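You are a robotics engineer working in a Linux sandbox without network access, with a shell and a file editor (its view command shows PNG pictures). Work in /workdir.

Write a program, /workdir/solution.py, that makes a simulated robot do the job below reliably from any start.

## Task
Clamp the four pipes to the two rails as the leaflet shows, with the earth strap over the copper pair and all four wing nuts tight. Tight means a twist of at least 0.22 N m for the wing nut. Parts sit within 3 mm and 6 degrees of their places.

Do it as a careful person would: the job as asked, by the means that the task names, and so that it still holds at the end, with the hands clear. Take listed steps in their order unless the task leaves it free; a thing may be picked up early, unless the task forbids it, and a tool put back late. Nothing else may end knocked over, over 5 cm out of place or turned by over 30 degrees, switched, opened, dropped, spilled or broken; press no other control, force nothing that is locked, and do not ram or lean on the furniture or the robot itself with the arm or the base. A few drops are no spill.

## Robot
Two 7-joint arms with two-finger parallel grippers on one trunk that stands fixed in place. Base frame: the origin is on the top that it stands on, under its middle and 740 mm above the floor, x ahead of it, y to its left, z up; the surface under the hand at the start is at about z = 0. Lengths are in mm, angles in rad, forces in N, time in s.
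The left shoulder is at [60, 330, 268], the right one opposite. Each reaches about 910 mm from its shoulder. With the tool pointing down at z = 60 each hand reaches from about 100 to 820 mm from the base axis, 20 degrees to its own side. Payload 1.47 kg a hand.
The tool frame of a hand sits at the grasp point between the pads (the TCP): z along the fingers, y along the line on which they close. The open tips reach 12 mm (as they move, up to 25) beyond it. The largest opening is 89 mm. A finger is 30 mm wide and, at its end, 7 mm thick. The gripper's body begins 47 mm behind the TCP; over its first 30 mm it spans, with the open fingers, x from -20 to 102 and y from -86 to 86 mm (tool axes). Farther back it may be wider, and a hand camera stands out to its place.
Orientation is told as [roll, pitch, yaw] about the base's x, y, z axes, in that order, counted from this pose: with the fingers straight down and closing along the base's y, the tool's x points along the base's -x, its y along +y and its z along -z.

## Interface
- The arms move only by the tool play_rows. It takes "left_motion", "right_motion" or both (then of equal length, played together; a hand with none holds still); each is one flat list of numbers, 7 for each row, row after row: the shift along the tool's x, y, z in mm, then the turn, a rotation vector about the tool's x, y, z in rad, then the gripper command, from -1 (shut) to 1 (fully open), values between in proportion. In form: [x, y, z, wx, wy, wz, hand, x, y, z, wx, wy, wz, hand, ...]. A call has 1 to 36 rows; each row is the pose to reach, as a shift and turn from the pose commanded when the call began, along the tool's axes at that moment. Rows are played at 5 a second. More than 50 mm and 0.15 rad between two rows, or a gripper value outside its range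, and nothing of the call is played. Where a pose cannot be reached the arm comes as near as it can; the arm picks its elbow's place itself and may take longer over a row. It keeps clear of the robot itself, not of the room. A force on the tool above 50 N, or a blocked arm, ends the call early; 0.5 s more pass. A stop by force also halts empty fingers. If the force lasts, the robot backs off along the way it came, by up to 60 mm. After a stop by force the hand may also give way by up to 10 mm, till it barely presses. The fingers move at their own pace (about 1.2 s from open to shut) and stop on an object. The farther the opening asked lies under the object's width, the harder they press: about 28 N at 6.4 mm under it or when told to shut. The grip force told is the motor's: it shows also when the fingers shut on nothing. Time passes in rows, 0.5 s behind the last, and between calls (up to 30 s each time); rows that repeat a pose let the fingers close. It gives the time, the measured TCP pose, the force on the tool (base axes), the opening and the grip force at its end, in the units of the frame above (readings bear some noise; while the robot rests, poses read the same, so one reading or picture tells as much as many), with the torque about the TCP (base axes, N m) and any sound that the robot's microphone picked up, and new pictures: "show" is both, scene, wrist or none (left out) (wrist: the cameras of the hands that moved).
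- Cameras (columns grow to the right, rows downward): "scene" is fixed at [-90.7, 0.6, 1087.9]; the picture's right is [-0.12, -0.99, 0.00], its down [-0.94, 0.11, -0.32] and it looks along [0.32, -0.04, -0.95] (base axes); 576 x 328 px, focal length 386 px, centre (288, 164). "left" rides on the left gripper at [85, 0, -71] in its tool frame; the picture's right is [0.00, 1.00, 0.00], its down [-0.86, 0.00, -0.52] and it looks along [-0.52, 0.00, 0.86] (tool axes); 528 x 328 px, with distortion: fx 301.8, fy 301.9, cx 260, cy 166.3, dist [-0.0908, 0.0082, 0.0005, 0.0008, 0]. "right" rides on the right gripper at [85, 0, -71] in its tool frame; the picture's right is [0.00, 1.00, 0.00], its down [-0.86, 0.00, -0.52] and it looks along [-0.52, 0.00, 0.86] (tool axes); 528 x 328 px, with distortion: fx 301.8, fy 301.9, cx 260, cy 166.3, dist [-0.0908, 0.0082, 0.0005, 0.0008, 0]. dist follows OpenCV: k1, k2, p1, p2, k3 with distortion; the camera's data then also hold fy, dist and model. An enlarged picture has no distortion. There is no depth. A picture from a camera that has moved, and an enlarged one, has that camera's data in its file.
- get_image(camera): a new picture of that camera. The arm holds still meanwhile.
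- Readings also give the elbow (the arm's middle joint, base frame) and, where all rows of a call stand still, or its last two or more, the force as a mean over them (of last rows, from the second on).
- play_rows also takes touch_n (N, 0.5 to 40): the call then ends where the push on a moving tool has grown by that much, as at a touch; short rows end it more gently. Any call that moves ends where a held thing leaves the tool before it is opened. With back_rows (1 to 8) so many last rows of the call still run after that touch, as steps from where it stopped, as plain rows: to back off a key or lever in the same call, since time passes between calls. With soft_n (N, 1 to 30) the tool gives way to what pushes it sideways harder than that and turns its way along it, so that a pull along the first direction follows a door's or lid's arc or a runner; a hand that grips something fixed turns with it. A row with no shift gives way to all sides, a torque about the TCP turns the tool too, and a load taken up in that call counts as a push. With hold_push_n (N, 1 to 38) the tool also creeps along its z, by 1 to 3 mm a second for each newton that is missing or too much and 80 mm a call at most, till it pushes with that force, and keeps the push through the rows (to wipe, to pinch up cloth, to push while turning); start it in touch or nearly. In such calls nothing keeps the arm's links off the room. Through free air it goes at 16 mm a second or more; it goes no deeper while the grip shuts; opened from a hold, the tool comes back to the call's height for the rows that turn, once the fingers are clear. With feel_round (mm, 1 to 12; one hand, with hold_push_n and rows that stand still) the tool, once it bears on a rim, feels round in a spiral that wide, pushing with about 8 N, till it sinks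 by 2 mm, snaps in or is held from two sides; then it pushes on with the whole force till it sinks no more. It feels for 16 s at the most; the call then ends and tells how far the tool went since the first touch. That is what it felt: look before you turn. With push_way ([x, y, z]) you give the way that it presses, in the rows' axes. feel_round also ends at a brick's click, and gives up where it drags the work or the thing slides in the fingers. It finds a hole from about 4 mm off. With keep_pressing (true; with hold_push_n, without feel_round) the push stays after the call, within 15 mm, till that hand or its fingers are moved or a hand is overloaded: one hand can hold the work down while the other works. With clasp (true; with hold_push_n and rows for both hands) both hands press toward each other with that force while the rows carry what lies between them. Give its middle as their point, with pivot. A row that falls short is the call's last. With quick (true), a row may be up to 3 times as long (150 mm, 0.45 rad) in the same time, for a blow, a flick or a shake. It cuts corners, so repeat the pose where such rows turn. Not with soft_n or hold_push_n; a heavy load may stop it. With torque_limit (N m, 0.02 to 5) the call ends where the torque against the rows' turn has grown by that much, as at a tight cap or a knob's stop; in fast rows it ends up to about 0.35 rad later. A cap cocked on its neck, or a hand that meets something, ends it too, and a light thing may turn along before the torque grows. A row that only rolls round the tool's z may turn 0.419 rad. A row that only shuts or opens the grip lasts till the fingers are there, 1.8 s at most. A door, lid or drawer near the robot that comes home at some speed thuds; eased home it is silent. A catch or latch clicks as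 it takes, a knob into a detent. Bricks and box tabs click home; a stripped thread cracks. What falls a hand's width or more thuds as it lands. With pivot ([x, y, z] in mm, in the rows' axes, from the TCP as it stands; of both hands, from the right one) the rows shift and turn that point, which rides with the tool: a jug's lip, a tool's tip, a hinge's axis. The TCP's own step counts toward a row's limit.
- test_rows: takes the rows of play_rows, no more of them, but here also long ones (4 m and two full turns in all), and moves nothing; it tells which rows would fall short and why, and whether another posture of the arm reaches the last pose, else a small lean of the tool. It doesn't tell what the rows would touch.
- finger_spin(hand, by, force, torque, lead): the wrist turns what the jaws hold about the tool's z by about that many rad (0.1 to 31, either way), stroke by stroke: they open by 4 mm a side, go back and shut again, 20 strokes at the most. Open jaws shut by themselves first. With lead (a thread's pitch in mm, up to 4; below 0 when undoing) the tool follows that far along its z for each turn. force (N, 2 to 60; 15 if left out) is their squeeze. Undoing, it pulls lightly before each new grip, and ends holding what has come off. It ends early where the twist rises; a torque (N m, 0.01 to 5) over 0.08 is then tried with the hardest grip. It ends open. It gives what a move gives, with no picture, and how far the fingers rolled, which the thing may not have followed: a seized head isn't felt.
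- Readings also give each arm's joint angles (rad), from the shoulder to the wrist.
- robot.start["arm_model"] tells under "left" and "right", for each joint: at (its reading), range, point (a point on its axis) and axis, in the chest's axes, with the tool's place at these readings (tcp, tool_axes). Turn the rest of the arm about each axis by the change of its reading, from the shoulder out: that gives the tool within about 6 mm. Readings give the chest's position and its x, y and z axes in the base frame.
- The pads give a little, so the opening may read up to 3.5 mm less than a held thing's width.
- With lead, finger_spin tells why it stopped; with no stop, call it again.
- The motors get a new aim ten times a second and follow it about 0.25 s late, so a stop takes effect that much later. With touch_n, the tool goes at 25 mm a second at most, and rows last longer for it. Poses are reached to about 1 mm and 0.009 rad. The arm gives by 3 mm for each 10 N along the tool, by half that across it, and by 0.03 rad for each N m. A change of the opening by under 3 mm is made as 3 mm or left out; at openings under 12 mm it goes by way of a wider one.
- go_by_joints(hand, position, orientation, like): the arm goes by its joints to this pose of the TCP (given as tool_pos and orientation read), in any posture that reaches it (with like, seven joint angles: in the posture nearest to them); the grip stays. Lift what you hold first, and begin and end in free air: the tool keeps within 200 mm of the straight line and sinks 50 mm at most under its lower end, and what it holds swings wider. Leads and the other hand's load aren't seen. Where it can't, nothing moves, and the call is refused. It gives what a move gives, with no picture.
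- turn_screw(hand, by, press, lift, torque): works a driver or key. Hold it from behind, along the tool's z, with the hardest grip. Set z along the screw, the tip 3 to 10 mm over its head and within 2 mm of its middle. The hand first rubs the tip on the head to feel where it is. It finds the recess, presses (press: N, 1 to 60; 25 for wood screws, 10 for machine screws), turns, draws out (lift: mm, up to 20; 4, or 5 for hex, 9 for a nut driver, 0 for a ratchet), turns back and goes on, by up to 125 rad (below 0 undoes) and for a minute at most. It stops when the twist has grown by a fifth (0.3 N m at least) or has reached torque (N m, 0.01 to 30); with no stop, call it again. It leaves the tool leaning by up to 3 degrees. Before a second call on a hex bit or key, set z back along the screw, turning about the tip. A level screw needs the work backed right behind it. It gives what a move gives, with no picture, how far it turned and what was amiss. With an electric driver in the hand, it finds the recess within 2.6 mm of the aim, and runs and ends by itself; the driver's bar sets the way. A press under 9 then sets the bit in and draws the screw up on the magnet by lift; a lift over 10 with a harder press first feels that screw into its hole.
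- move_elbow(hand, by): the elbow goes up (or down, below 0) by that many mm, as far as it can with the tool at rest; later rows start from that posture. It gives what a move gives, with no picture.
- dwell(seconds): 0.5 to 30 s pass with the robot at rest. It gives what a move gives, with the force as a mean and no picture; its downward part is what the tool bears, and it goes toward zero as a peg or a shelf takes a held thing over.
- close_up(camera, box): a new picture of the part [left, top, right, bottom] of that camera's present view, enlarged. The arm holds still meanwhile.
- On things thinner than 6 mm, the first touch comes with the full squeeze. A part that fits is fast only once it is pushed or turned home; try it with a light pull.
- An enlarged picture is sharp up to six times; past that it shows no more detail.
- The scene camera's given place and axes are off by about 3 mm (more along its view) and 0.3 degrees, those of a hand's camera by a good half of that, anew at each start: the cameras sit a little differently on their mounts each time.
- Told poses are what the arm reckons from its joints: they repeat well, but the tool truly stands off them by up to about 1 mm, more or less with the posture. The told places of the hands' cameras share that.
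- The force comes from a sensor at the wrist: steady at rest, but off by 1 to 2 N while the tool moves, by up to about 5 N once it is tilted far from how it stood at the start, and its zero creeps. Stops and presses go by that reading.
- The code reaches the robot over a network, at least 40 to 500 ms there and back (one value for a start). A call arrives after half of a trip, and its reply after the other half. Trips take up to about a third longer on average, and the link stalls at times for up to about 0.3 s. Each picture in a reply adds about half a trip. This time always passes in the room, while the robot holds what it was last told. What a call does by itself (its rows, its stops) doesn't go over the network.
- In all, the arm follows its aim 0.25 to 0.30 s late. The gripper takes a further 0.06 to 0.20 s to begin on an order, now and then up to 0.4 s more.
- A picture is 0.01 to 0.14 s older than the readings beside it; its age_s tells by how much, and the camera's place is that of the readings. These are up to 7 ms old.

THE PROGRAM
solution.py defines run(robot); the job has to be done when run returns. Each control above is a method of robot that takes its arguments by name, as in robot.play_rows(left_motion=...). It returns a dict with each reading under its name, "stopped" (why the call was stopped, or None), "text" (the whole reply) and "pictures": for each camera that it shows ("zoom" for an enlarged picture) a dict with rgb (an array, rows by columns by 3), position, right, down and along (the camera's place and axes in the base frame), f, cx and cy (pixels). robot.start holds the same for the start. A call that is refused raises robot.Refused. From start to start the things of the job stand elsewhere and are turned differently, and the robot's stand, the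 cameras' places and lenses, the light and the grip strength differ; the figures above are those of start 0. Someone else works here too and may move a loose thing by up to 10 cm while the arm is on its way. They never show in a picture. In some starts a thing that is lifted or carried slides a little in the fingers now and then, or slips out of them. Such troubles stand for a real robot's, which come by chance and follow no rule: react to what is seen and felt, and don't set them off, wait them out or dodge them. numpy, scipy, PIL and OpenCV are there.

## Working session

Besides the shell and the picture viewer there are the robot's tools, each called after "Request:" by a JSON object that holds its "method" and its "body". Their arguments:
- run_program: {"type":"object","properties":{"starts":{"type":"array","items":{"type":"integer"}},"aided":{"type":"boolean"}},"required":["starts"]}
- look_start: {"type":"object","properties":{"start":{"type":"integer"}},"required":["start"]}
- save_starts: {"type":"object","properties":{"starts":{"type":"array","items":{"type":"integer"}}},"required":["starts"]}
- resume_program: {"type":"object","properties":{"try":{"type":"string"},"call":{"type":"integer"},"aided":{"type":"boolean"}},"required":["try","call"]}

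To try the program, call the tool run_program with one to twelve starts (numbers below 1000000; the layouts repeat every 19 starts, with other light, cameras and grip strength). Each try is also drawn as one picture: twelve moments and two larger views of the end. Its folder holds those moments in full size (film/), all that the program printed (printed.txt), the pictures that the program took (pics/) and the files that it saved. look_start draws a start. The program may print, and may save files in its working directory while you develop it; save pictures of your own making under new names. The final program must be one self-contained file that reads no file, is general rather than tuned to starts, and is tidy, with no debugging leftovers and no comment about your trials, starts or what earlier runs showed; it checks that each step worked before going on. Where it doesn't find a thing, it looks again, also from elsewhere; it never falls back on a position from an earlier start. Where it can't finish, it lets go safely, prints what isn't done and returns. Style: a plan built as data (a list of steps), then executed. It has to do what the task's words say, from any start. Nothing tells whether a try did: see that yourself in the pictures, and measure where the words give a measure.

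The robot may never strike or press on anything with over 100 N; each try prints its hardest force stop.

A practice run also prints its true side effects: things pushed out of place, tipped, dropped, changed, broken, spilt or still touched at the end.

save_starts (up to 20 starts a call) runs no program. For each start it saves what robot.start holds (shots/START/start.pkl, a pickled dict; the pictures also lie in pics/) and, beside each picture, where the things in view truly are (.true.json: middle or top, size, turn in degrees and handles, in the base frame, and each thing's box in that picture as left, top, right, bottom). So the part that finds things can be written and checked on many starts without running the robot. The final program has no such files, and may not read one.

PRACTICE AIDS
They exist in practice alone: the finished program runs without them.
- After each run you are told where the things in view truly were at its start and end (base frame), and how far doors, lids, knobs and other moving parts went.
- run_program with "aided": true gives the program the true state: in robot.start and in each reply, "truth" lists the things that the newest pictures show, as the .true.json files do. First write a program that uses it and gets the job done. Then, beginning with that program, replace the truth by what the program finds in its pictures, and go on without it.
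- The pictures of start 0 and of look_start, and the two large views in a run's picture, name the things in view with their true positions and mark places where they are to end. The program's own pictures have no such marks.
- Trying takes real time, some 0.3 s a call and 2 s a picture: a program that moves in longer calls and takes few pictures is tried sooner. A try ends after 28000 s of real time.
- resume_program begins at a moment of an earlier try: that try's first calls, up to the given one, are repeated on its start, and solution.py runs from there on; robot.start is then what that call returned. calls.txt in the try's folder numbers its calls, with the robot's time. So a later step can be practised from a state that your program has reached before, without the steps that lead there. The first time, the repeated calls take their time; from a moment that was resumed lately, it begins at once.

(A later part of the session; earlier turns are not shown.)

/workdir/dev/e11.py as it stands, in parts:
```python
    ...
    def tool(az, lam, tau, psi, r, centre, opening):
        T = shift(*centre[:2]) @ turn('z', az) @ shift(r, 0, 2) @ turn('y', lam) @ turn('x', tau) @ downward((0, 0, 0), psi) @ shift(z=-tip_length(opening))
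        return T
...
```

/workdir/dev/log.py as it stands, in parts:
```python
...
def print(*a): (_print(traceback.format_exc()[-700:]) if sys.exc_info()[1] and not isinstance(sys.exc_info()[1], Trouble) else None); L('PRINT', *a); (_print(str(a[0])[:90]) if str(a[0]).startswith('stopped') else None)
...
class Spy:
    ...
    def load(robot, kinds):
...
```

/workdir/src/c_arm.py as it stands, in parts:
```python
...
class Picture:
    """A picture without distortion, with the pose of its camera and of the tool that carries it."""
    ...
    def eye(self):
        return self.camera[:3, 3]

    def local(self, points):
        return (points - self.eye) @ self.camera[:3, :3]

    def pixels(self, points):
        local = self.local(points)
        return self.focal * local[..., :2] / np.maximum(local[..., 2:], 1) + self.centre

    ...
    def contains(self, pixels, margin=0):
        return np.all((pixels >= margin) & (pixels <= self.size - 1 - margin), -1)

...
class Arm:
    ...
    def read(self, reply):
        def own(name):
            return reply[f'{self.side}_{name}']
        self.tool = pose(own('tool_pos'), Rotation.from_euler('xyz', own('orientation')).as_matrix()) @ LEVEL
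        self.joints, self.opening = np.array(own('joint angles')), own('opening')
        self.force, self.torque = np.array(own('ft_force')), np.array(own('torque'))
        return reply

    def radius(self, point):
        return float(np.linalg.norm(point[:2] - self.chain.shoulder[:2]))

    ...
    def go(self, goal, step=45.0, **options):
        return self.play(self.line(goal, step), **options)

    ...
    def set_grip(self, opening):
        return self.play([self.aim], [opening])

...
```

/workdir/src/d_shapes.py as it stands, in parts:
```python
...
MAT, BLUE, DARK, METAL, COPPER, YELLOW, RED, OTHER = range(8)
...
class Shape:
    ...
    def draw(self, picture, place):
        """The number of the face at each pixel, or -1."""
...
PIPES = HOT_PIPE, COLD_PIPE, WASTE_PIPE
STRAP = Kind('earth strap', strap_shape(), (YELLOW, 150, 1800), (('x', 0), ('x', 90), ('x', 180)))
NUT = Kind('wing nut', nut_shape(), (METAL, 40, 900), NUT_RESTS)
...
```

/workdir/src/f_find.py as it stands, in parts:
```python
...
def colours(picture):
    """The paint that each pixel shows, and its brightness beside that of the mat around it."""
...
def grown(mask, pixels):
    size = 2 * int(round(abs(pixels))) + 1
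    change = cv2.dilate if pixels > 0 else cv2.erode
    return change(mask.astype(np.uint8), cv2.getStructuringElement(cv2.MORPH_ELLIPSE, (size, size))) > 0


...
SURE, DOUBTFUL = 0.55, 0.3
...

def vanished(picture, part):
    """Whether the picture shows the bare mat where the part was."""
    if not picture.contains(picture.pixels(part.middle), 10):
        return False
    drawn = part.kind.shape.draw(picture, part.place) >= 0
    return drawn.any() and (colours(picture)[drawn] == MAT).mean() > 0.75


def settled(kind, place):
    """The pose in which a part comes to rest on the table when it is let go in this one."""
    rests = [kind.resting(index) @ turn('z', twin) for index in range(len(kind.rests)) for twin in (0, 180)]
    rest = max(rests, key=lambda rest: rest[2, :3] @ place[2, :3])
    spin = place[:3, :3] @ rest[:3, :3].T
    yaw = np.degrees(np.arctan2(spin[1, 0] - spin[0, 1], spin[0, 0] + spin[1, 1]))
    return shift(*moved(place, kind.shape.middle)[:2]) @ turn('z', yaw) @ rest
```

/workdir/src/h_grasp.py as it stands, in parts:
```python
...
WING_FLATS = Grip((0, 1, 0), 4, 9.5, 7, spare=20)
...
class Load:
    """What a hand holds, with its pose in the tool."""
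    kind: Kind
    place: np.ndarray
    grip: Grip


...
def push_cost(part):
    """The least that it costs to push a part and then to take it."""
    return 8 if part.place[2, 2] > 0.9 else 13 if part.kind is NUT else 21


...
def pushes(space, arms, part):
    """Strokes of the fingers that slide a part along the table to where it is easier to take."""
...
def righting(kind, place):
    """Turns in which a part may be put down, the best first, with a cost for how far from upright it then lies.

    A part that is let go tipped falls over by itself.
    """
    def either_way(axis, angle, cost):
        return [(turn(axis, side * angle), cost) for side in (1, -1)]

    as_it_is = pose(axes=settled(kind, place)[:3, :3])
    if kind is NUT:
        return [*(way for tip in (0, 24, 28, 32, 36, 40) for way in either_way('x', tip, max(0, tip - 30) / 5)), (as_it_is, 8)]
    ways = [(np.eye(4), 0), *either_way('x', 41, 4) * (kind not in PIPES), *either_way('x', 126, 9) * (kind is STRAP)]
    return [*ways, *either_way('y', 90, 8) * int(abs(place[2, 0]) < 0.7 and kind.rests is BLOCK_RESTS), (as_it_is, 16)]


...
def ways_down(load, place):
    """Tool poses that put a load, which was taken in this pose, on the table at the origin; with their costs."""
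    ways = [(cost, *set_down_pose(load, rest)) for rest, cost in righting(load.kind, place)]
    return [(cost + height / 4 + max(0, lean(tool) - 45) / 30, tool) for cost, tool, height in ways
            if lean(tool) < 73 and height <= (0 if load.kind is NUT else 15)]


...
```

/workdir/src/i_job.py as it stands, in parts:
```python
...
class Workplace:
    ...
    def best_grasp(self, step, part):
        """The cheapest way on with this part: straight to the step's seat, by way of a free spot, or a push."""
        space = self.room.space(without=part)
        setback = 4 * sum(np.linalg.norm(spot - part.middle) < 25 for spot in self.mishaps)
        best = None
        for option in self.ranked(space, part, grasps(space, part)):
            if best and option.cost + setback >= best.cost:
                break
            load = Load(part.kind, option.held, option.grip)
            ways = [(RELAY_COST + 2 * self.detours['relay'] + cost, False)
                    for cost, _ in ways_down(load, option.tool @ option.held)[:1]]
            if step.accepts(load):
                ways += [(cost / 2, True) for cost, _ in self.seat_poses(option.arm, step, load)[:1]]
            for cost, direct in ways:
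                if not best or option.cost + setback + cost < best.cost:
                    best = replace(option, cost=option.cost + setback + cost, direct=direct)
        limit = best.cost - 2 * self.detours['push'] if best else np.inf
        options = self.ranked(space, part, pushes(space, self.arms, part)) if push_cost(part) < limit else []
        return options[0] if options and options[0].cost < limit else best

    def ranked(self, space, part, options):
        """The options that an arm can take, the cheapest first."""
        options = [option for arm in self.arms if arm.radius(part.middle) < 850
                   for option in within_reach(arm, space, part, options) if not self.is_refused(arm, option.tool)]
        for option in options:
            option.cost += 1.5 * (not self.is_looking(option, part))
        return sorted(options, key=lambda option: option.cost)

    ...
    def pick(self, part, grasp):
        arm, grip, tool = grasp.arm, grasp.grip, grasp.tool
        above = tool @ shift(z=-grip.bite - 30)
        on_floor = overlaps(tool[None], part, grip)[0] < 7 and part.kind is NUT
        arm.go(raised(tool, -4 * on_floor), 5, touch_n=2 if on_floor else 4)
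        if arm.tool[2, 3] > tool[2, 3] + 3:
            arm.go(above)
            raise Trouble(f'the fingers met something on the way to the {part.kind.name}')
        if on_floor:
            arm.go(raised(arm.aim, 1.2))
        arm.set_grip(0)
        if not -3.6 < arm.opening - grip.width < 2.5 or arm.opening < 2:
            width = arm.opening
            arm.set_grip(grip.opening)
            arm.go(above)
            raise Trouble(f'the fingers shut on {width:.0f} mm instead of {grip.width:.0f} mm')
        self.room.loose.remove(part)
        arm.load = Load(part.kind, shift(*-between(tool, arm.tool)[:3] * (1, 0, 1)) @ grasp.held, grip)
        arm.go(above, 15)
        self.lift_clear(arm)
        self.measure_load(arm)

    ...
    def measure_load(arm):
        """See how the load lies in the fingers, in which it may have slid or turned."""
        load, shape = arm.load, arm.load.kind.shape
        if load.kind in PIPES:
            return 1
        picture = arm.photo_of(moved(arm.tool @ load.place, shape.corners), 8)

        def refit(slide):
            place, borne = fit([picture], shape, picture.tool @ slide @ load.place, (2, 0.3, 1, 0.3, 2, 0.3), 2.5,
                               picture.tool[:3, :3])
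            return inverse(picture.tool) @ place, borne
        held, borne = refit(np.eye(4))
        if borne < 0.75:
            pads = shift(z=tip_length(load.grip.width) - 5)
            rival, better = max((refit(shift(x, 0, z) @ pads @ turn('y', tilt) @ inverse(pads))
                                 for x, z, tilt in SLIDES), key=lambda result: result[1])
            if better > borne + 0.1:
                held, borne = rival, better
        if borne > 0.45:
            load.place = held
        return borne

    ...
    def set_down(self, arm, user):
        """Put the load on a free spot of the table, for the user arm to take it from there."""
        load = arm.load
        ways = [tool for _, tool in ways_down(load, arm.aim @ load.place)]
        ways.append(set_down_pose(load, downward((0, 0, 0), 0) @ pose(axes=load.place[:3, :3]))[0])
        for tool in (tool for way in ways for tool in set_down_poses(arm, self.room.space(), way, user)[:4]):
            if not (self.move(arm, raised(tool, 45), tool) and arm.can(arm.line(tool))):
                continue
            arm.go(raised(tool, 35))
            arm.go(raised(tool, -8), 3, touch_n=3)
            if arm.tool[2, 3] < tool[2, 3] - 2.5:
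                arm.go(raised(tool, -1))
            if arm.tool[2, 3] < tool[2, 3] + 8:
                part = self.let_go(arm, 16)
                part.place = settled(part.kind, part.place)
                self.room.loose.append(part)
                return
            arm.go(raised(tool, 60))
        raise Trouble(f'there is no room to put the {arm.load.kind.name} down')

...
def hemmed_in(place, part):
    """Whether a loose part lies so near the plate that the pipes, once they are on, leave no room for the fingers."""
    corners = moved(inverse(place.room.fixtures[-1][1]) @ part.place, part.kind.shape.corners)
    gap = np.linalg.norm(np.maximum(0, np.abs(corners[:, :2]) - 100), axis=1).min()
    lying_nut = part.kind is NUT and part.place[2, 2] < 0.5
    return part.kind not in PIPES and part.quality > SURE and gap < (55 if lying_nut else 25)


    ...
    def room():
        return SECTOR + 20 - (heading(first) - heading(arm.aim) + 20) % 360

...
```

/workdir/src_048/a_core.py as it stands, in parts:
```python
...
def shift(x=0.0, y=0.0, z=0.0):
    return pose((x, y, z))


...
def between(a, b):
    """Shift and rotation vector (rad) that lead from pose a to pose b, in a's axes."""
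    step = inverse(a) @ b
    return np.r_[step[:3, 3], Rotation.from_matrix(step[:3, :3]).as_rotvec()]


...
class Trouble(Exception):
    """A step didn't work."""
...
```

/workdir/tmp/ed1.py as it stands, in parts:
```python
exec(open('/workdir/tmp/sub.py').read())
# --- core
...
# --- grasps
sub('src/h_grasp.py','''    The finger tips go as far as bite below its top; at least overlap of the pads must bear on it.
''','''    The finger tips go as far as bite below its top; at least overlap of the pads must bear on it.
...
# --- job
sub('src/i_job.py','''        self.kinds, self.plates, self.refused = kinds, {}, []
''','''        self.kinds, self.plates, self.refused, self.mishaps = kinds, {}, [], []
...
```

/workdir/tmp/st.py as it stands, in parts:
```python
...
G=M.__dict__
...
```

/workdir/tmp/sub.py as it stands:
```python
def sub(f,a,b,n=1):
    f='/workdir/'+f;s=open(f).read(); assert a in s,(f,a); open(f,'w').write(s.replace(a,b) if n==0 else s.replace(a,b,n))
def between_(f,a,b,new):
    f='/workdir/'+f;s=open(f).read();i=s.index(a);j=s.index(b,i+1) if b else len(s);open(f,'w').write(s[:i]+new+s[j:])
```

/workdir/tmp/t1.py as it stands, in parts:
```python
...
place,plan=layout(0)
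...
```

```bash
cd /workdir && python3 - <<'E'
exec(open('/workdir/tmp/sub.py').read())
between_('src/i_job.py',"        options = self.ranked(space, part, pushes(","    def ranked(",'''        strokes = pushes(space, self.arms, part) if push_cost(part) < limit else []
        strokes = sorted((stroke for stroke in strokes if stroke.cost < limit), key=lambda stroke: stroke.cost)
        for first in range(0, len(strokes), 600):
            options = self.ranked(space, part, strokes[first:first + 600])
            if options and options[0].cost < limit:
                return options[0]
        return best

''')
# any firm hold of an awkward nut will do
between_('src/i_job.py',"        if not -3.6 < arm.opening - grip.width < 2.5","        arm.go(above, 15)",'''        width = arm.opening
        as_planned = -3.6 < width - grip.width < 2.5
        if width < 2 or not (as_planned or (part.kind is NUT and grip is not WING_FLATS)):
            arm.set_grip(grip.opening)
            arm.go(above)
            raise Trouble(f'the fingers shut on {width:.0f} mm instead of {grip.width:.0f} mm')
        self.room.loose.remove(part)
        arm.load = Load(part.kind, shift(*-between(tool, arm.tool)[:3] * (1, 0, 1)) @ grasp.held, grip, as_planned)
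''')
sub('src/h_grasp.py','''    """What a hand holds, with its pose in the tool."""
    kind: Kind
    place: np.ndarray
    grip: Grip
''','''    """What a hand holds, with its pose in the tool, which is a guess if it turned as the fingers shut."""
    kind: Kind
    place: np.ndarray
    grip: Grip
    known: bool = True
''')
sub('src/i_job.py',"ways = [tool for _, tool in ways_down(load, arm.aim @ load.place)]","ways = [tool for _, tool in ways_down(load, arm.aim @ load.place) if load.known]")
sub('src/i_job.py',"        if load.kind in PIPES:\n            return 1","        if load.kind in PIPES or not load.known:\n            return 1")
between_('src/f_find.py','def vanished(','def settled(','''def vanished(picture, part):
    """Whether the picture shows the bare mat where the part was, and round about."""
    if not picture.contains(picture.pixels(part.middle), 10):
        return False
    drawn = part.kind.shape.draw(picture, part.place) >= 0
    around = grown(drawn, 8 * picture.focal / picture.local(part.middle)[2])
    return drawn.any() and (colours(picture)[around] != MAT).sum() < 0.2 * drawn.sum()


''')
sub('src/i_job.py',"""    lying_nut = part.kind is NUT and part.place[2, 2] < 0.5
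    return part.kind not in PIPES and part.quality > SURE and gap < (55 if lying_nut else 25)""","""    by_column = min(arm.radius(part.middle) for arm in place.arms) < 150
    needed = 25 if part.kind is not NUT or part.place[2, 2] > 0.5 else 130 if by_column else 55
    return part.kind not in PIPES and part.quality > SURE and gap < needed""")
sub('src/h_grasp.py',"""    ways = [(np.eye(4), 0), *either_way('x', 41, 4) * (kind not in PIPES), *either_way('x', 126, 9) * (kind is STRAP)]
""","""    ways = [(np.eye(4), 0), *(way for tip in (30, 34, 38) for way in either_way('x', tip, tip / 3 - 8)) * 1]
""".replace(" * 1]","]")+"""    ways += either_way('x', 126, 9) * (kind is STRAP)
""")
E
sed -n '/def righting/,/^def set_down_pose/p' src/h_grasp.py; cd tmp; cat t1.py; python3 t1.py
```

```text
def righting(kind, place):
    """Turns in which a part may be put down, the best first, with a cost for how far from upright it then lies.

    A part that is let go tipped falls over by itself.
    """
    def either_way(axis, angle, cost):
        return [(turn(axis, side * angle), cost) for side in (1, -1)]

    as_it_is = pose(axes=settled(kind, place)[:3, :3])
    if kind is NUT:
        return [*(way for tip in (0, 24, 28, 32, 36, 40) for way in either_way('x', tip, max(0, tip - 30) / 5)), (as_it_is, 8)]
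    ways = [(np.eye(4), 0), *(way for tip in (30, 34, 38) for way in either_way('x', tip, tip / 3 - 8))]
    ways += either_way('x', 126, 9) * (kind is STRAP)
    return [*ways, *either_way('y', 90, 8) * int(abs(place[2, 0]) < 0.7 and kind.rests is BLOCK_RESTS), (as_it_is, 16)]


def set_down_pose(load, rest):
from st import *
place,plan=layout(0)
step=plan[-2]
for idx in range(5):
    part=Sighting(NUT,shift(520,290)@turn('z',30)@NUT.resting(idx),0.9); place.room.loose.append(part)
    g=place.best_grasp(step,part); load=Load(NUT,g.held,g.grip)
    print(idx,part.place[2,:3].round(2).tolist(),g.grip.width,P(g.tool),round(g.cost,1),g.direct,[(round(c,1),round(lean(t))) for c,t in ways_down(load,g.tool@g.held)])
    place.room.loose.remove(part)
for kind in (SMALL_SADDLE,LARGE_SADDLE,SMALL_TOP,LARGE_TOP,STRAP):
  step=next(s for s in plan if s.kind is kind)
  for idx in range(len(kind.rests)):
    part=Sighting(kind,shift(480,290)@turn('z',30)@kind.resting(idx),0.9); place.room.loose.append(part)
    g=place.best_grasp(step,part); load=Load(kind,g.held,g.grip)
    print(kind.name,idx,g.grip.width,P(g.tool),round(g.cost,1),g.direct,[(round(c,1),round(lean(t)),settled(kind,t@g.held)[2,:3].round().tolist()) for c,t in ways_down(load,g.tool@g.held)][:2])
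    place.room.loose.remove(part)
0 [0.0, 0.98, -0.17] 39 [524.4 282.4  24.7] b120 l0 14.9 False [(8.0, 0)]
1 [0.0, 0.92, -0.39] 39 [524.1 282.9  25.1] b120 l0 15.1 False [(8.0, 0)]
2 [0.0, 0.0, 1.0] 4 [520.  290.   36.1] b30 l0 5.7 True [(0.0, 0), (0.0, 0), (0.0, 24), (0.0, 24), (0.0, 28), (0.0, 28), (0.4, 32), (0.4, 32), (1.2, 36), (1.2, 36), (2.0, 40), (2.0, 40), (8.0, 0)]
3 [0.17, 0.97, -0.17] 39 [524.4 282.4  24.7] b118 l0 15.6 False [(8.0, 0)]
4 [-0.17, 0.97, -0.17] 39 [524.4 282.4  24.7] b122 l0 15.6 False [(8.0, 0)]
small saddle 0 30.0 [480.  290.   32.6] b30 l0 3.0 True [(0.0, 0, [0.0, 0.0, 1.0]), (np.float64(2.8), 30, [0.0, 0.0, 1.0])]
small saddle 1 22.0 [480.  290.   40.9] b30 l0 13.1 False [(np.float64(5.1), 60, [0.0, 0.0, 1.0]), (np.float64(5.3), 56, [0.0, 0.0, 1.0])]
small saddle 2 30.0 [474.8 287.   31.6] b-150 l20 17.4 False [(np.float64(8.8), 70, [-1.0, 0.0, 0.0]), (16.0, 20, [0.0, 0.0, -1.0])]
small saddle 3 30.0 [499.1 301.   85.6] b30 l20 11.0 False [(np.float64(0.8), 70, [0.0, 0.0, 1.0]), (np.float64(3.7), 73, [0.0, 0.0, 1.0])]
large saddle 0 30.0 [480.  290.   35.6] b30 l0 2.8 True [(0.0, 0, [0.0, 0.0, 1.0]), (np.float64(2.1), 30, [0.0, 0.0, 1.0])]
large saddle 1 27.0 [477.3 288.5  40.5] b30 l10 13.5 False [(np.float64(5.2), 61, [0.0, 0.0, 1.0]), (np.float64(5.7), 57, [0.0, 0.0, 1.0])]
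large saddle 2 30.0 [475.1 287.2  32.6] b-150 l20 17.1 False [(np.float64(8.8), 70, [-1.0, 0.0, 0.0]), (16.0, 20, [0.0, 0.0, -1.0])]
large saddle 3 30.0 [487.2 294.2 102.4] b30 l30 10.4 False [(np.float64(1.4), 60, [0.0, 0.0, 1.0]), (np.float64(6.0), 64, [0.0, 0.0, 1.0])]
small top 0 30.0 [480.  290.   36.1] b30 l0 3.7 True [(0.0, 0, [0.0, 0.0, 1.0]), (2.0, 30, [0.0, 0.0, 1.0])]
small top 1 21.0 [480.  290.   40.9] b30 l0 11.4 False [(np.float64(4.3), 60, [0.0, 0.0, 1.0]), (np.float64(4.5), 56, [0.0, 0.0, 1.0])]
small top 2 30.0 [485.9 293.4  34.9] b30 l20 17.7 False [(np.float64(8.8), 70, [1.0, 0.0, 0.0]), (16.0, 20, [0.0, 0.0, -1.0])]
small top 3 30.0 [488.6 295.   88.5] b30 l30 11.4 False [(np.float64(1.7), 60, [0.0, 0.0, 1.0]), (np.float64(5.5), 64, [0.0, 0.0, 1.0])]
large top 0 30.0 [480.  290.   40.6] b30 l0 3.6 True [(0.0, 0, [0.0, 0.0, 1.0]), (2.0, 30, [0.0, 0.0, 1.0])]
large top 1 26.0 [480.  290.   40.8] b30 l0 11.2 False [(np.float64(4.2), 60, [0.0, 0.0, 1.0]), (np.float64(4.5), 56, [0.0, 0.0, 1.0])]
large top 2 30.0 [485.8 293.4  39.4] b30 l20 17.7 False [(np.float64(8.8), 70, [1.0, 0.0, 0.0]), (16.0, 20, [0.0, 0.0, -1.0])]
large top 3 30.0 [488.5 294.9 108. ] b30 l30 10.6 False [(np.float64(1.1), 60, [0.0, 0.0, 1.0]), (np.float64(5.0), 64, [0.0, 0.0, 1.0])]
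earth strap 0 22 [480.  290.   31.9] b30 l0 3.2 True [(0.0, 0, [0.0, 0.0, 1.0]), (np.float64(2.3), 30, [0.0, 0.0, 1.0])]
earth strap 1 12 [482.  286.5  33.9] b30 l0 11.1 False [(np.float64(3.9), 60, [0.0, 0.0, 1.0]), (np.float64(3.9), 56, [0.0, 0.0, 1.0])]
earth strap 2 22 [480.  290.   25.7] b30 l0 19.9 False [(np.float64(12.4), 54, [0.0, 1.0, 0.0]), (np.float64(12.4), 54, [0.0, -1.0, 0.0])]
```

```bash
cd /workdir/tmp && cat ../dev/e16.py | head -70; cat > ds2.py <<'E'
from st import *
KINDS={k.name:k for k in G.values() if isinstance(k,Kind)}
def sample_(s,i):
    d=pickle.load(open(f'/workdir/runs/049_start{s}/data.pkl','rb'))[i]
    return d
if __name__=='__main__':
  for s in (1,5,11,12,13,14,18):
    for i,d in enumerate(pickle.load(open(f'/workdir/runs/049_start{s}/data.pkl','rb'))):
        P_=[Picture(v['pic'],v['opening'],v['mount']) for v in d['views']]
        print(s,i,d['kind'],np.round(d['spot']),'seat',d['seat'][:3,3].round(),[(p.eye-d['spot']).round()[:3].astype(int).tolist() for p in P_][:4] if i==0 else len(P_))
E
python3 ds2.py
```

```text
# dataset of parts dropped on the plate
import random
DATA=[]
def overview(place):
    for arm in place.arms: place.park(arm)
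    robot=place.arms[0].robot
    whole=Picture(robot.start['pictures']['scene'],0)
    px=whole.pixels(moved(place.room.fixtures[-1][1],lattice(span(125),span(180),(0,80),500)))
    low,high=px.min(0),px.max(0)
    size=whole.size*((high-low)/whole.size).max()
    c=np.clip((low+high-size)/2,0,whole.size-size)
    r=robot.close_up(camera='scene',box=[int(v) for v in np.round([*c,*(c+size)])])
    return r['pictures']['zoom']
def drop(place,step,rnd):
    ref=overview(place)
    for _ in range(6):
        place.refused=[]
        g=place.take(step,place.choose(step))
        if g.direct: break
        if g.arm.load: place.set_down(g.arm,place.user_of(step))
    arm=g.arm
    h=75 if step.kind in PIPES else step.entry+35
    seat=hover(place,arm,step,h)
    inward=(place.plates[arm]-seat)[:2,3]*rnd.uniform(0,0.7)
    arm.go(shift(inward[0]+rnd.uniform(-25,25),inward[1]+rnd.uniform(-25,25))@arm.aim)
    arm.load=None; arm.set_grip(min(88,arm.opening+25)); arm.go(raised(arm.aim,40))
    now=overview(place); truth=_S['truth']
    A,B=Picture(ref,0),Picture(now,0)
    a,b=(np.log(cv2.GaussianBlur(p.rgb.astype(np.float32),(0,0),1.2)+10) for p in (A,B))
    d=a-b; d-=np.median(d,(0,1)); s=np.linalg.norm(d,axis=2)
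    m=grown(grown(s>0.3,-1),4); n,lab,box,mid=cv2.connectedComponentsWithStats(m.astype(np.uint8))
    cv2.imwrite(f"d{len(DATA)}.jpg",np.hstack([A.rgb,B.rgb,np.dstack([np.clip(s*300,0,255)]*3).astype(np.uint8)])[:,:,::-1])
    rec=dict(kind=step.kind.name,ref=ref,now=now,truth=truth,fix=[p for _,p in place.room.fixtures],mounted=[(p.kind.name,p.place) for p in place.room.mounted],loose=[(p.kind.name,p.place) for p in place.room.loose],views=[],seat=seat)
    if n>1:
        spot=B.at_height(mid[1+box[1:,4].argmax()],35); rec['spot']=spot
        for bearing in (0,90,180,270):
            if place.view(arm,spot,200+step.kind.shape.radius,bearing,25):
                arm.photo_of(spot[None],step.kind.shape.radius+35); rec['views'].append(_pics[-1])
    DATA.append(rec); pickle.dump(DATA,open('data.pkl','wb')); L('PRINT dropped',step.kind.name,rec.get('spot'))
def _run(robot):
    rnd=random.Random(str(robot.start['left_joint angles'])+str(robot.start['pictures']['scene']['position']))
    plan=make_plan(); place=Workplace(robot,[s.kind for s in plan if s.fetch]); place.survey()
    first,count=STAGES[rnd.randrange(len(STAGES))]; L('PRINT stage',first)
    try:
        for step in plan[:first]: carry_out(place,step); print('done:',step.name)
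        for step in [s for s in plan[first:] if s.fetch][:count]:
            try: drop(place,step,rnd)
            except Trouble as t:
                print('trouble',t)
                for arm in place.arms: place.withdraw(arm)
    except Trouble as t: print('stopped',t)
STAGES=[(0,4),(2,6),(5,4),(9,5),(9,5),(14,4),(14,4)]
KEEP=False
1 0 small top [376. 205.  35.] seat [405. 252.  44.] [[35, 2, 240], [-5, -28, 241], [30, -1, 241], [-4, 30, 241]]
1 1 large top [360. 192.  35.] seat [404. 133.  49.] 4
1 2 earth strap [327. 342.  35.] seat [340. 252.  65.] 4
5 0 wing nut [296. 135.  35.] seat [275. 151.  67.] [[32, 1, 221], [-5, -25, 222], [26, -1, 222], [5, 25, 222]]
11 0 small saddle [440. 224.  35.] seat [275. 252.  20.] [[-28, -1, 239], [5, -28, 240], [-95, -1, 221], [-26, -148, 190]]
11 1 small saddle [506. 134.  35.] seat [405. 252.  20.] 4
11 2 large saddle [488. 128.  35.] seat [275. 134.  20.] 4
11 3 large saddle [536. 281.  35.] seat [405. 135.  20.] 4
12 0 large saddle [ 316. -147.   35.] seat [ 277. -165.   20.] [[37, 1, 250], [5, -29, 251], [29, 0, 251], [-5, 30, 251]]
12 1 large saddle [ 249. -348.   35.] seat [ 407. -165.   20.] 4
12 2 hot pipe [332. 100.  35.] seat [341. -26.  43.] 4
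12 3 cold pipe [ 345. -160.   35.] seat [341. -68.  43.] 4
12 4 waste pipe [ 329. -104.   35.] seat [ 341. -140.   48.] 4
12 5 waste pipe [ 350. -126.   35.] seat [ 341. -192.   48.] 4
13 0 wing nut [336. 239.  35.] seat [275. 252.  67.] [[133, -49, 178], [133, -49, 178], [-69, -57, 208], [-17, -88, 207]]
13 1 wing nut [273. 481.  35.] seat [405. 252.  67.] 4
13 2 wing nut [289. -74.  35.] seat [275. 134.  75.] 4
13 3 wing nut [467. -94.  35.] seat [405. 134.  75.] 4
14 0 large saddle [ 262. -241.   35.] seat [ 275. -266.   19.] [[99, 0, 234], [4, -30, 252], [29, -1, 252], [-4, 30, 252]]
14 1 hot pipe [ 330. -135.   35.] seat [ 340. -127.   43.] 4
14 2 cold pipe [ 337. -142.   35.] seat [ 340. -169.   43.] 4
14 3 waste pipe [ 346. -257.   35.] seat [ 340. -240.   48.] 4
14 4 waste pipe [ 329. -216.   35.] seat [ 339. -292.   48.] 4
18 0 small top [ 274. -215.   35.] seat [ 276. -148.   44.] [[95, -1, 224], [6, -29, 242], [28, -1, 242], [-6, 27, 242]]
18 1 small top [ 348. -466.   35.] seat [ 406. -148.   44.] 4
18 2 large top [ 328. -217.   35.] seat [ 276. -266.   49.] 4
18 3 large top [ 330. -218.   35.] seat [ 406. -266.   49.] 4
18 4 earth strap [ 339. -166.   35.] seat [ 341. -148.   65.] 4
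```

```bash
cd /workdir; wc -l src/*.py; cat src/a_core.py src/b_kin.py src/c_arm.py
```

```text
    96 src/a_core.py
    78 src/b_kin.py
   189 src/c_arm.py
   225 src/d_shapes.py
   151 src/e_vision.py
   250 src/f_find.py
   245 src/g_room.py
   279 src/h_grasp.py
   617 src/i_job.py
   101 src/j_plan.py
  2231 total
"""Clamp four pipes to two rails: saddles, pipes, tops, earth strap, wing nuts.

Lengths are in mm and angles in degrees unless a name says otherwise. A pose is a 4 x 4 matrix.
"""
from collections import Counter
from contextlib import suppress
from dataclasses import dataclass, replace
from functools import lru_cache
from itertools import product

import cv2
import numpy as np
from scipy.spatial.transform import Rotation

# ---------------------------------------------------------------------------------------------
# Poses
# ---------------------------------------------------------------------------------------------


def pose(position=(0, 0, 0), axes=np.eye(3)):
    matrix = np.eye(4)
    matrix[:3, :3], matrix[:3, 3] = axes, position
    return matrix


def shift(x=0.0, y=0.0, z=0.0):
    return pose((x, y, z))


@lru_cache(2048)
def turn(axis, angle):
    return pose(axes=Rotation.from_euler(axis, angle, degrees=True).as_matrix())


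def nudge(six):
    """The pose of a shift and a rotation vector (rad)."""
    return pose(six[:3], Rotation.from_rotvec(six[3:]).as_matrix())


def inverse(matrix):
    return pose(-matrix[:3, :3].T @ matrix[:3, 3], matrix[:3, :3].T)


def moved(matrix, points):
    return np.asarray(points) @ np.swapaxes(matrix[..., :3, :3], -1, -2) + (
        matrix[:3, 3] if matrix.ndim == 2 else matrix[..., None, :3, 3])


def between(a, b):
    """Shift and rotation vector (rad) that lead from pose a to pose b, in a's axes."""
    step = inverse(a) @ b
    return np.r_[step[:3, 3], Rotation.from_matrix(step[:3, :3]).as_rotvec()]


def distance(a, b):
    return float(np.linalg.norm(a[:3, 3] - b[:3, 3]))


def angle_between(a, b):
    return float(np.degrees(np.linalg.norm(between(a, b)[3:])))


def heading(matrix):
    return float(np.degrees(np.arctan2(matrix[1, 0], matrix[0, 0])))


def unit(vectors):
    return vectors / (np.linalg.norm(vectors, axis=-1, keepdims=True) + 1e-12)


def downward(position, bearing, pitch=0.0):
    """Tool pose with the fingers down, the camera toward bearing and the camera tipped up by pitch."""
    return shift(*position) @ turn('z', bearing) @ turn('y', -pitch) @ turn('x', 180)


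def raised(matrix, height):
    return shift(z=height) @ matrix


def lean(tools):
    """How far the fingers point away from straight down."""
    return np.degrees(np.arccos(np.clip(-np.asarray(tools)[..., 2, 2], -1, 1)))


class Trouble(Exception):
    """A step didn't work."""


class Missing(Trouble):
    """A part isn't where it should be."""

    def __init__(self, message, kind, near):
        super().__init__(message)
        self.kind, self.near = kind, near


# ---------------------------------------------------------------------------------------------
# Kinematics
# ---------------------------------------------------------------------------------------------

WRIST_LENGTH = 247


def turned_over(joints):
    """The side to which the wrist is turned over in each posture, or 0."""
    return np.sign(joints[..., 4]) * (np.abs(joints[..., 4]) > 2.2)


class Chain:
    """Forward and inverse kinematics of one arm, for many postures at once."""

    def __init__(self, start, side):
        model = start['arm_model'][side]
        chest = pose(start['chest position'], np.array(start['chest axes'], float).T)
        self.at, self.limits = np.array(model['at']), np.array(model['range'])
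        self.points = moved(chest, model['point'])
        self.axes = unit(np.array(model['axis']) @ chest[:3, :3].T)
        self.tool = chest @ pose(model['tcp'], Rotation.from_matrix(np.array(model['tool_axes']).T).as_matrix())
        self.skew = np.cross(np.eye(3)[None], self.axes[:, None])
        self.shoulder, self.clockwise = self.points[0], np.sign(self.axes[6] @ self.tool[:3, 2])

    def forward(self, joints):
        """Tool poses, and a point and the axis of each joint."""
        count = len(joints)
        axes, offset = np.tile(np.eye(3), (count, 1, 1)), np.zeros((count, 3))
        points, directions = np.empty((count, 7, 3)), np.empty((count, 7, 3))
        for i, skew in enumerate(self.skew):
            points[:, i], directions[:, i] = axes @ self.points[i] + offset, axes @ self.axes[i]
            angle = (joints[:, i] - self.at[i])[:, None, None]
            axes = axes @ (np.eye(3) + np.sin(angle) * skew + (1 - np.cos(angle)) * (skew @ skew))
            offset = points[:, i] - axes @ self.points[i]
        tools = np.tile(np.eye(4), (count, 1, 1))
        tools[:, :3, :3], tools[:, :3, 3] = axes @ self.tool[:3, :3], axes @ self.tool[:3, 3] + offset
        return tools, points, directions

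    def postures(self, goals, like=None):
        """Postures with the elbow up that reach the goals, and which of them do.

        Near the shoulder the wrist is turned over, so that the arm folds less; or it is as in the postures like.
        """
        goals = np.asarray(goals).reshape(-1, 4, 4)
        wrist = goals[:, :3, 3] - WRIST_LENGTH * goals[:, :3, 2] - self.shoulder
        bearings = np.arctan2(wrist[:, 1], wrist[:, 0]) * np.sign(self.axes[0, 2])
        joints, reached = np.zeros((len(goals), 7)), np.zeros(len(goals), bool)
        for twist, over in ((0, 0), (1.3, 0), (-1.3, 0), (2.85, 1), (-2.85, -1)):
            left = ~reached & (np.linalg.norm(wrist, axis=1) < (240 if over and like is None else 780))
            left &= ((abs(twist) != 1.3) | (lean(goals) > 25)) & (like is None or turned_over(like) == over)
            if left.any():
                seed = (0.4 * over, -0.3, -0.6 * over, 2.6, twist, -0.8, 0) if over else (0, 0, 0, 2.0, twist, 1.1, 0)
                joints[left], found = self.solve(goals[left], seed + np.outer(bearings[left], np.eye(7)[0]))
                reached[left] = found & (turned_over(joints[left]) == over)
        return joints, reached

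    def solve(self, goals, seeds):
        """Postures near the seeds that reach the goals, and which of them do."""
        goals, joints = np.asarray(goals), np.array(seeds, float)
        held = np.arange(len(joints)), np.where(turned_over(joints), 4, 2)
        for _ in range(30):
            tools, points, directions = self.forward(joints)
            twist = Rotation.from_matrix(goals[:, :3, :3] @ tools[:, :3, :3].transpose(0, 2, 1)).as_rotvec()
            error = np.c_[(goals[:, :3, 3] - tools[:, :3, 3]) / 200, twist]
            if np.abs(error).max() < 1e-4:
                break
            jacobian = np.concatenate([np.cross(directions, tools[:, None, :3, 3] - points) / 200, directions], 2)
            jacobian[held] = 0
            square = jacobian.transpose(0, 2, 1) @ jacobian + 2e-3 * np.eye(6)
            step = (jacobian @ np.linalg.solve(square, error[..., None]))[..., 0]
            joints += step * np.minimum(1, 0.5 / (np.abs(step).max(1, keepdims=True) + 1e-9))
            joints[:, :6] = np.clip(joints[:, :6], self.limits[:6, 0], self.limits[:6, 1])
            joints[:, 6] = (joints[:, 6] + np.pi) % (2 * np.pi) - np.pi
        within = np.abs(joints[:, 6]) < self.limits[6, 1] - 0.05
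        return joints, (np.linalg.norm(error, axis=1) < 3e-3) & within


# ---------------------------------------------------------------------------------------------
# One arm with its gripper and camera
# ---------------------------------------------------------------------------------------------

FULL_OPENING = 88.8
LEVEL = turn('y', 180)
CAMERA = pose((85, 0, -71), np.array([[0, 1, 0], [-0.856, 0, -0.517], [-0.517, 0, 0.856]]).T)
CAMERA[:3, :3] = Rotation.from_matrix(CAMERA[:3, :3]).as_matrix()
CAMERA_PITCH, CAMERA_FOCAL, CAMERA_SIZE = 31.1, 301.8, np.array([528, 328])
CAMERA_CENTRE = np.array([260, 166.3])


def tip_length(opening):
    """How far the finger tips reach beyond the TCP."""
    return np.sqrt(55 ** 2 - (opening / 2 - 8.93) ** 2) - 30.04


class Picture:
    """A picture without distortion, with the pose of its camera and of the tool that carries it."""

    def __init__(self, data, opening, mount=np.eye(4)):
        axes = Rotation.from_matrix(np.array([data['right'], data['down'], data['along']]).T).as_matrix()
        self.rgb = np.ascontiguousarray(data['rgb'][..., :3])
        self.told, self.opening, self.covers = pose(data['position'], axes), opening, {}
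        self.camera, self.tool = self.told @ mount, self.told @ inverse(CAMERA)
        self.focal, self.centre = data['f'], np.array([data['cx'], data['cy']]) - 0.5
        self.size = np.array(self.rgb.shape[1::-1])

    @property
    def eye(self):
        return self.camera[:3, 3]

    def local(self, points):
        return (points - self.eye) @ self.camera[:3, :3]

    def pixels(self, points):
        local = self.local(points)
        return self.focal * local[..., :2] / np.maximum(local[..., 2:], 1) + self.centre

    def rays(self, pixels):
        flat = (np.asarray(pixels, float) - self.centre) / self.focal
        return np.concatenate([flat, np.ones_like(flat[..., :1])], -1) @ self.camera[:3, :3].T

    def at_height(self, pixels, height):
        rays = self.rays(pixels)
        return self.eye + rays * (height - self.eye[2]) / rays[..., 2:]

    def contains(self, pixels, margin=0):
        return np.all((pixels >= margin) & (pixels <= self.size - 1 - margin), -1)

    def cover(self, shape, place):
        """The drawing of a thing that stays where it is."""
        key = shape, place.tobytes(), self.camera.tobytes()
        if key not in self.covers:
            self.covers[key] = shape.draw(self, place).astype(np.int16)
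        return self.covers[key]

    def shown(self, things):
        """Those of the things that may come into the picture."""
        def inside(shape, place):
            local = self.local(moved(place, shape.middle))
            return np.all(np.abs(self.focal * local[:2] + (self.centre - self.size / 2) * local[2])
                          < self.size / 2 * local[2] + 1.5 * shape.radius * self.focal)
        return [thing for thing in things if inside(*thing)]


class Arm:
    def __init__(self, robot, side):
        self.robot, self.side, self.chain = robot, side, Chain(robot.start, side)
        self.mount, self.load, self.other = np.eye(4), None, None
        x, y, _ = self.chain.shoulder
        self.parking = downward((x + 90, y + np.sign(y) * 560, 370), np.sign(y) * 81)
        self.read(robot.start)
        self.aim, self.grip = self.tool, FULL_OPENING

    def read(self, reply):
        def own(name):
            return reply[f'{self.side}_{name}']
        self.tool = pose(own('tool_pos'), Rotation.from_euler('xyz', own('orientation')).as_matrix()) @ LEVEL
        self.joints, self.opening = np.array(own('joint angles')), own('opening')
        self.force, self.torque = np.array(own('ft_force')), np.array(own('torque'))
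        return reply

    def radius(self, point):
        return float(np.linalg.norm(point[:2] - self.chain.shoulder[:2]))

    def rows(self, path, grips):
        rows = np.c_[[between(self.aim, goal) for goal in path], np.clip(2 * np.array(grips) / FULL_OPENING - 1, -1, 1)]
        for last, row in zip(rows, rows[1:]):
            if last[3:6] @ row[3:6] < -4:
                row[3:6] -= 2 * np.pi * unit(row[3:6])
        return {f'{self.side}_motion': rows.ravel().tolist()}

    def verdict(self, path):
        try:
            return self.robot.test_rows(**self.rows(path, [self.grip] * len(path)))['text']
        except self.robot.Refused:
            return ''

    def can(self, path):
        """Whether the arm can follow the poses without meeting its limits or the robot itself."""
        return 'every row is in reach' in self.verdict(path)

    def could(self, goal):
        """Whether any posture of the arm reaches the pose."""
        text = self.verdict([goal])
        return 'every row is in reach' in text or 'another posture' in text

    def check_load(self, stop):
        if self.load and (self.opening < 2 or 'left the tool' in (stop or '')):
            kind, self.load = self.load.kind, None
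            raise Missing(f'the {kind.name} slipped out of the fingers', kind, self.tool[:3, 3])

    def jump(self, goal, like):
        """Go by the joints; tells whether the robot found a way."""
        angles = Rotation.from_matrix((goal @ LEVEL)[:3, :3]).as_euler('xyz')
        try:
            reply = self.read(self.robot.go_by_joints(
                hand=self.side, position=goal[:3, 3].tolist(), orientation=angles.tolist(), like=list(map(float, like))))
        except self.robot.Refused:
            return False
        arrived = not reply['stopped'] and distance(self.tool, goal) < 4
        self.aim = goal if arrived else self.tool
        self.check_load(reply['stopped'])
        return arrived

    def play(self, path, grips=None, **options):
        """Play poses as rows; tells why the robot stopped, or None."""
        grips = grips or [self.grip] * len(path)
        self.grip = grips[-1]
        for first in range(0, len(path), 36):
            part = slice(first, first + 36)
            try:
                reply = self.read(self.robot.play_rows(**self.rows(path[part], grips[part]), **options))
            except self.robot.Refused as refusal:
                raise Trouble(f'the robot refused a move: {refusal}') from refusal
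            stop = reply['stopped'] or ('out of reach' if 'out of reach' in reply['text'] else None)
            self.aim = self.tool if stop or 'hold_push_n' in options else path[part][-1]
            self.check_load(stop)
            if stop:
                return stop
        return None

    def line(self, goal, step=45.0, start=None):
        """Poses along the straight way to the goal."""
        start = self.aim if start is None else start
        way = between(start, goal)
        count = int(max(1, np.ceil(np.linalg.norm(way[:3]) / step), np.ceil(np.linalg.norm(way[3:]) / 0.14)))
        return [start @ nudge(way * (i + 1) / count) for i in range(count)]

    def go(self, goal, step=45.0, **options):
        return self.play(self.line(goal, step), **options)

    def press(self, path, force, **options):
        """Play poses while pushing straight down."""
        return self.play(path, hold_push_n=force, push_way=(-self.aim[2, :3]).tolist(), **options)

    @property
    def carried(self):
        return self.tool @ self.load.place

    def set_grip(self, opening):
        return self.play([self.aim], [opening])

    def photo(self, box=(0, 0, *CAMERA_SIZE)):
        reply = self.robot.close_up(camera=self.side, box=[int(v) for v in box])
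        picture = Picture(reply['pictures']['zoom'], self.opening, self.mount)
        self.tool = picture.tool
        return picture

    def photo_of(self, points, margin):
        """An enlarged picture that holds the points, with a margin in mm."""
        local = moved(inverse(self.tool @ CAMERA), points)
        flat = local[:, :2] / local[:, 2:]
        flat = flat * (1 - 0.085 * np.minimum(1.2, (flat ** 2).sum(1, keepdims=True)))
        low, high = CAMERA_FOCAL * flat.min(0) + CAMERA_CENTRE, CAMERA_FOCAL * flat.max(0) + CAMERA_CENTRE
        size = high - low + 2 * margin * CAMERA_FOCAL / local[:, 2].mean()
        size = CAMERA_SIZE * np.clip((size / CAMERA_SIZE).max(), 1 / 6, 1)
        corner = np.clip((low + high - size) / 2, 0, CAMERA_SIZE - size)
        return self.photo(np.round([*corner, *(corner + size)]))


def viewpoint(target, bearing, reach, pitch=CAMERA_PITCH, above=0.0):
    """Tool pose from which the camera sees the target at that distance, so many degrees above the picture's middle."""
    tool = downward((0, 0, 0), bearing, pitch)
    seen = moved(tool @ CAMERA @ turn('x', above), [0, 0, reach])
    return shift(*(np.asarray(target) - seen)) @ tool
```

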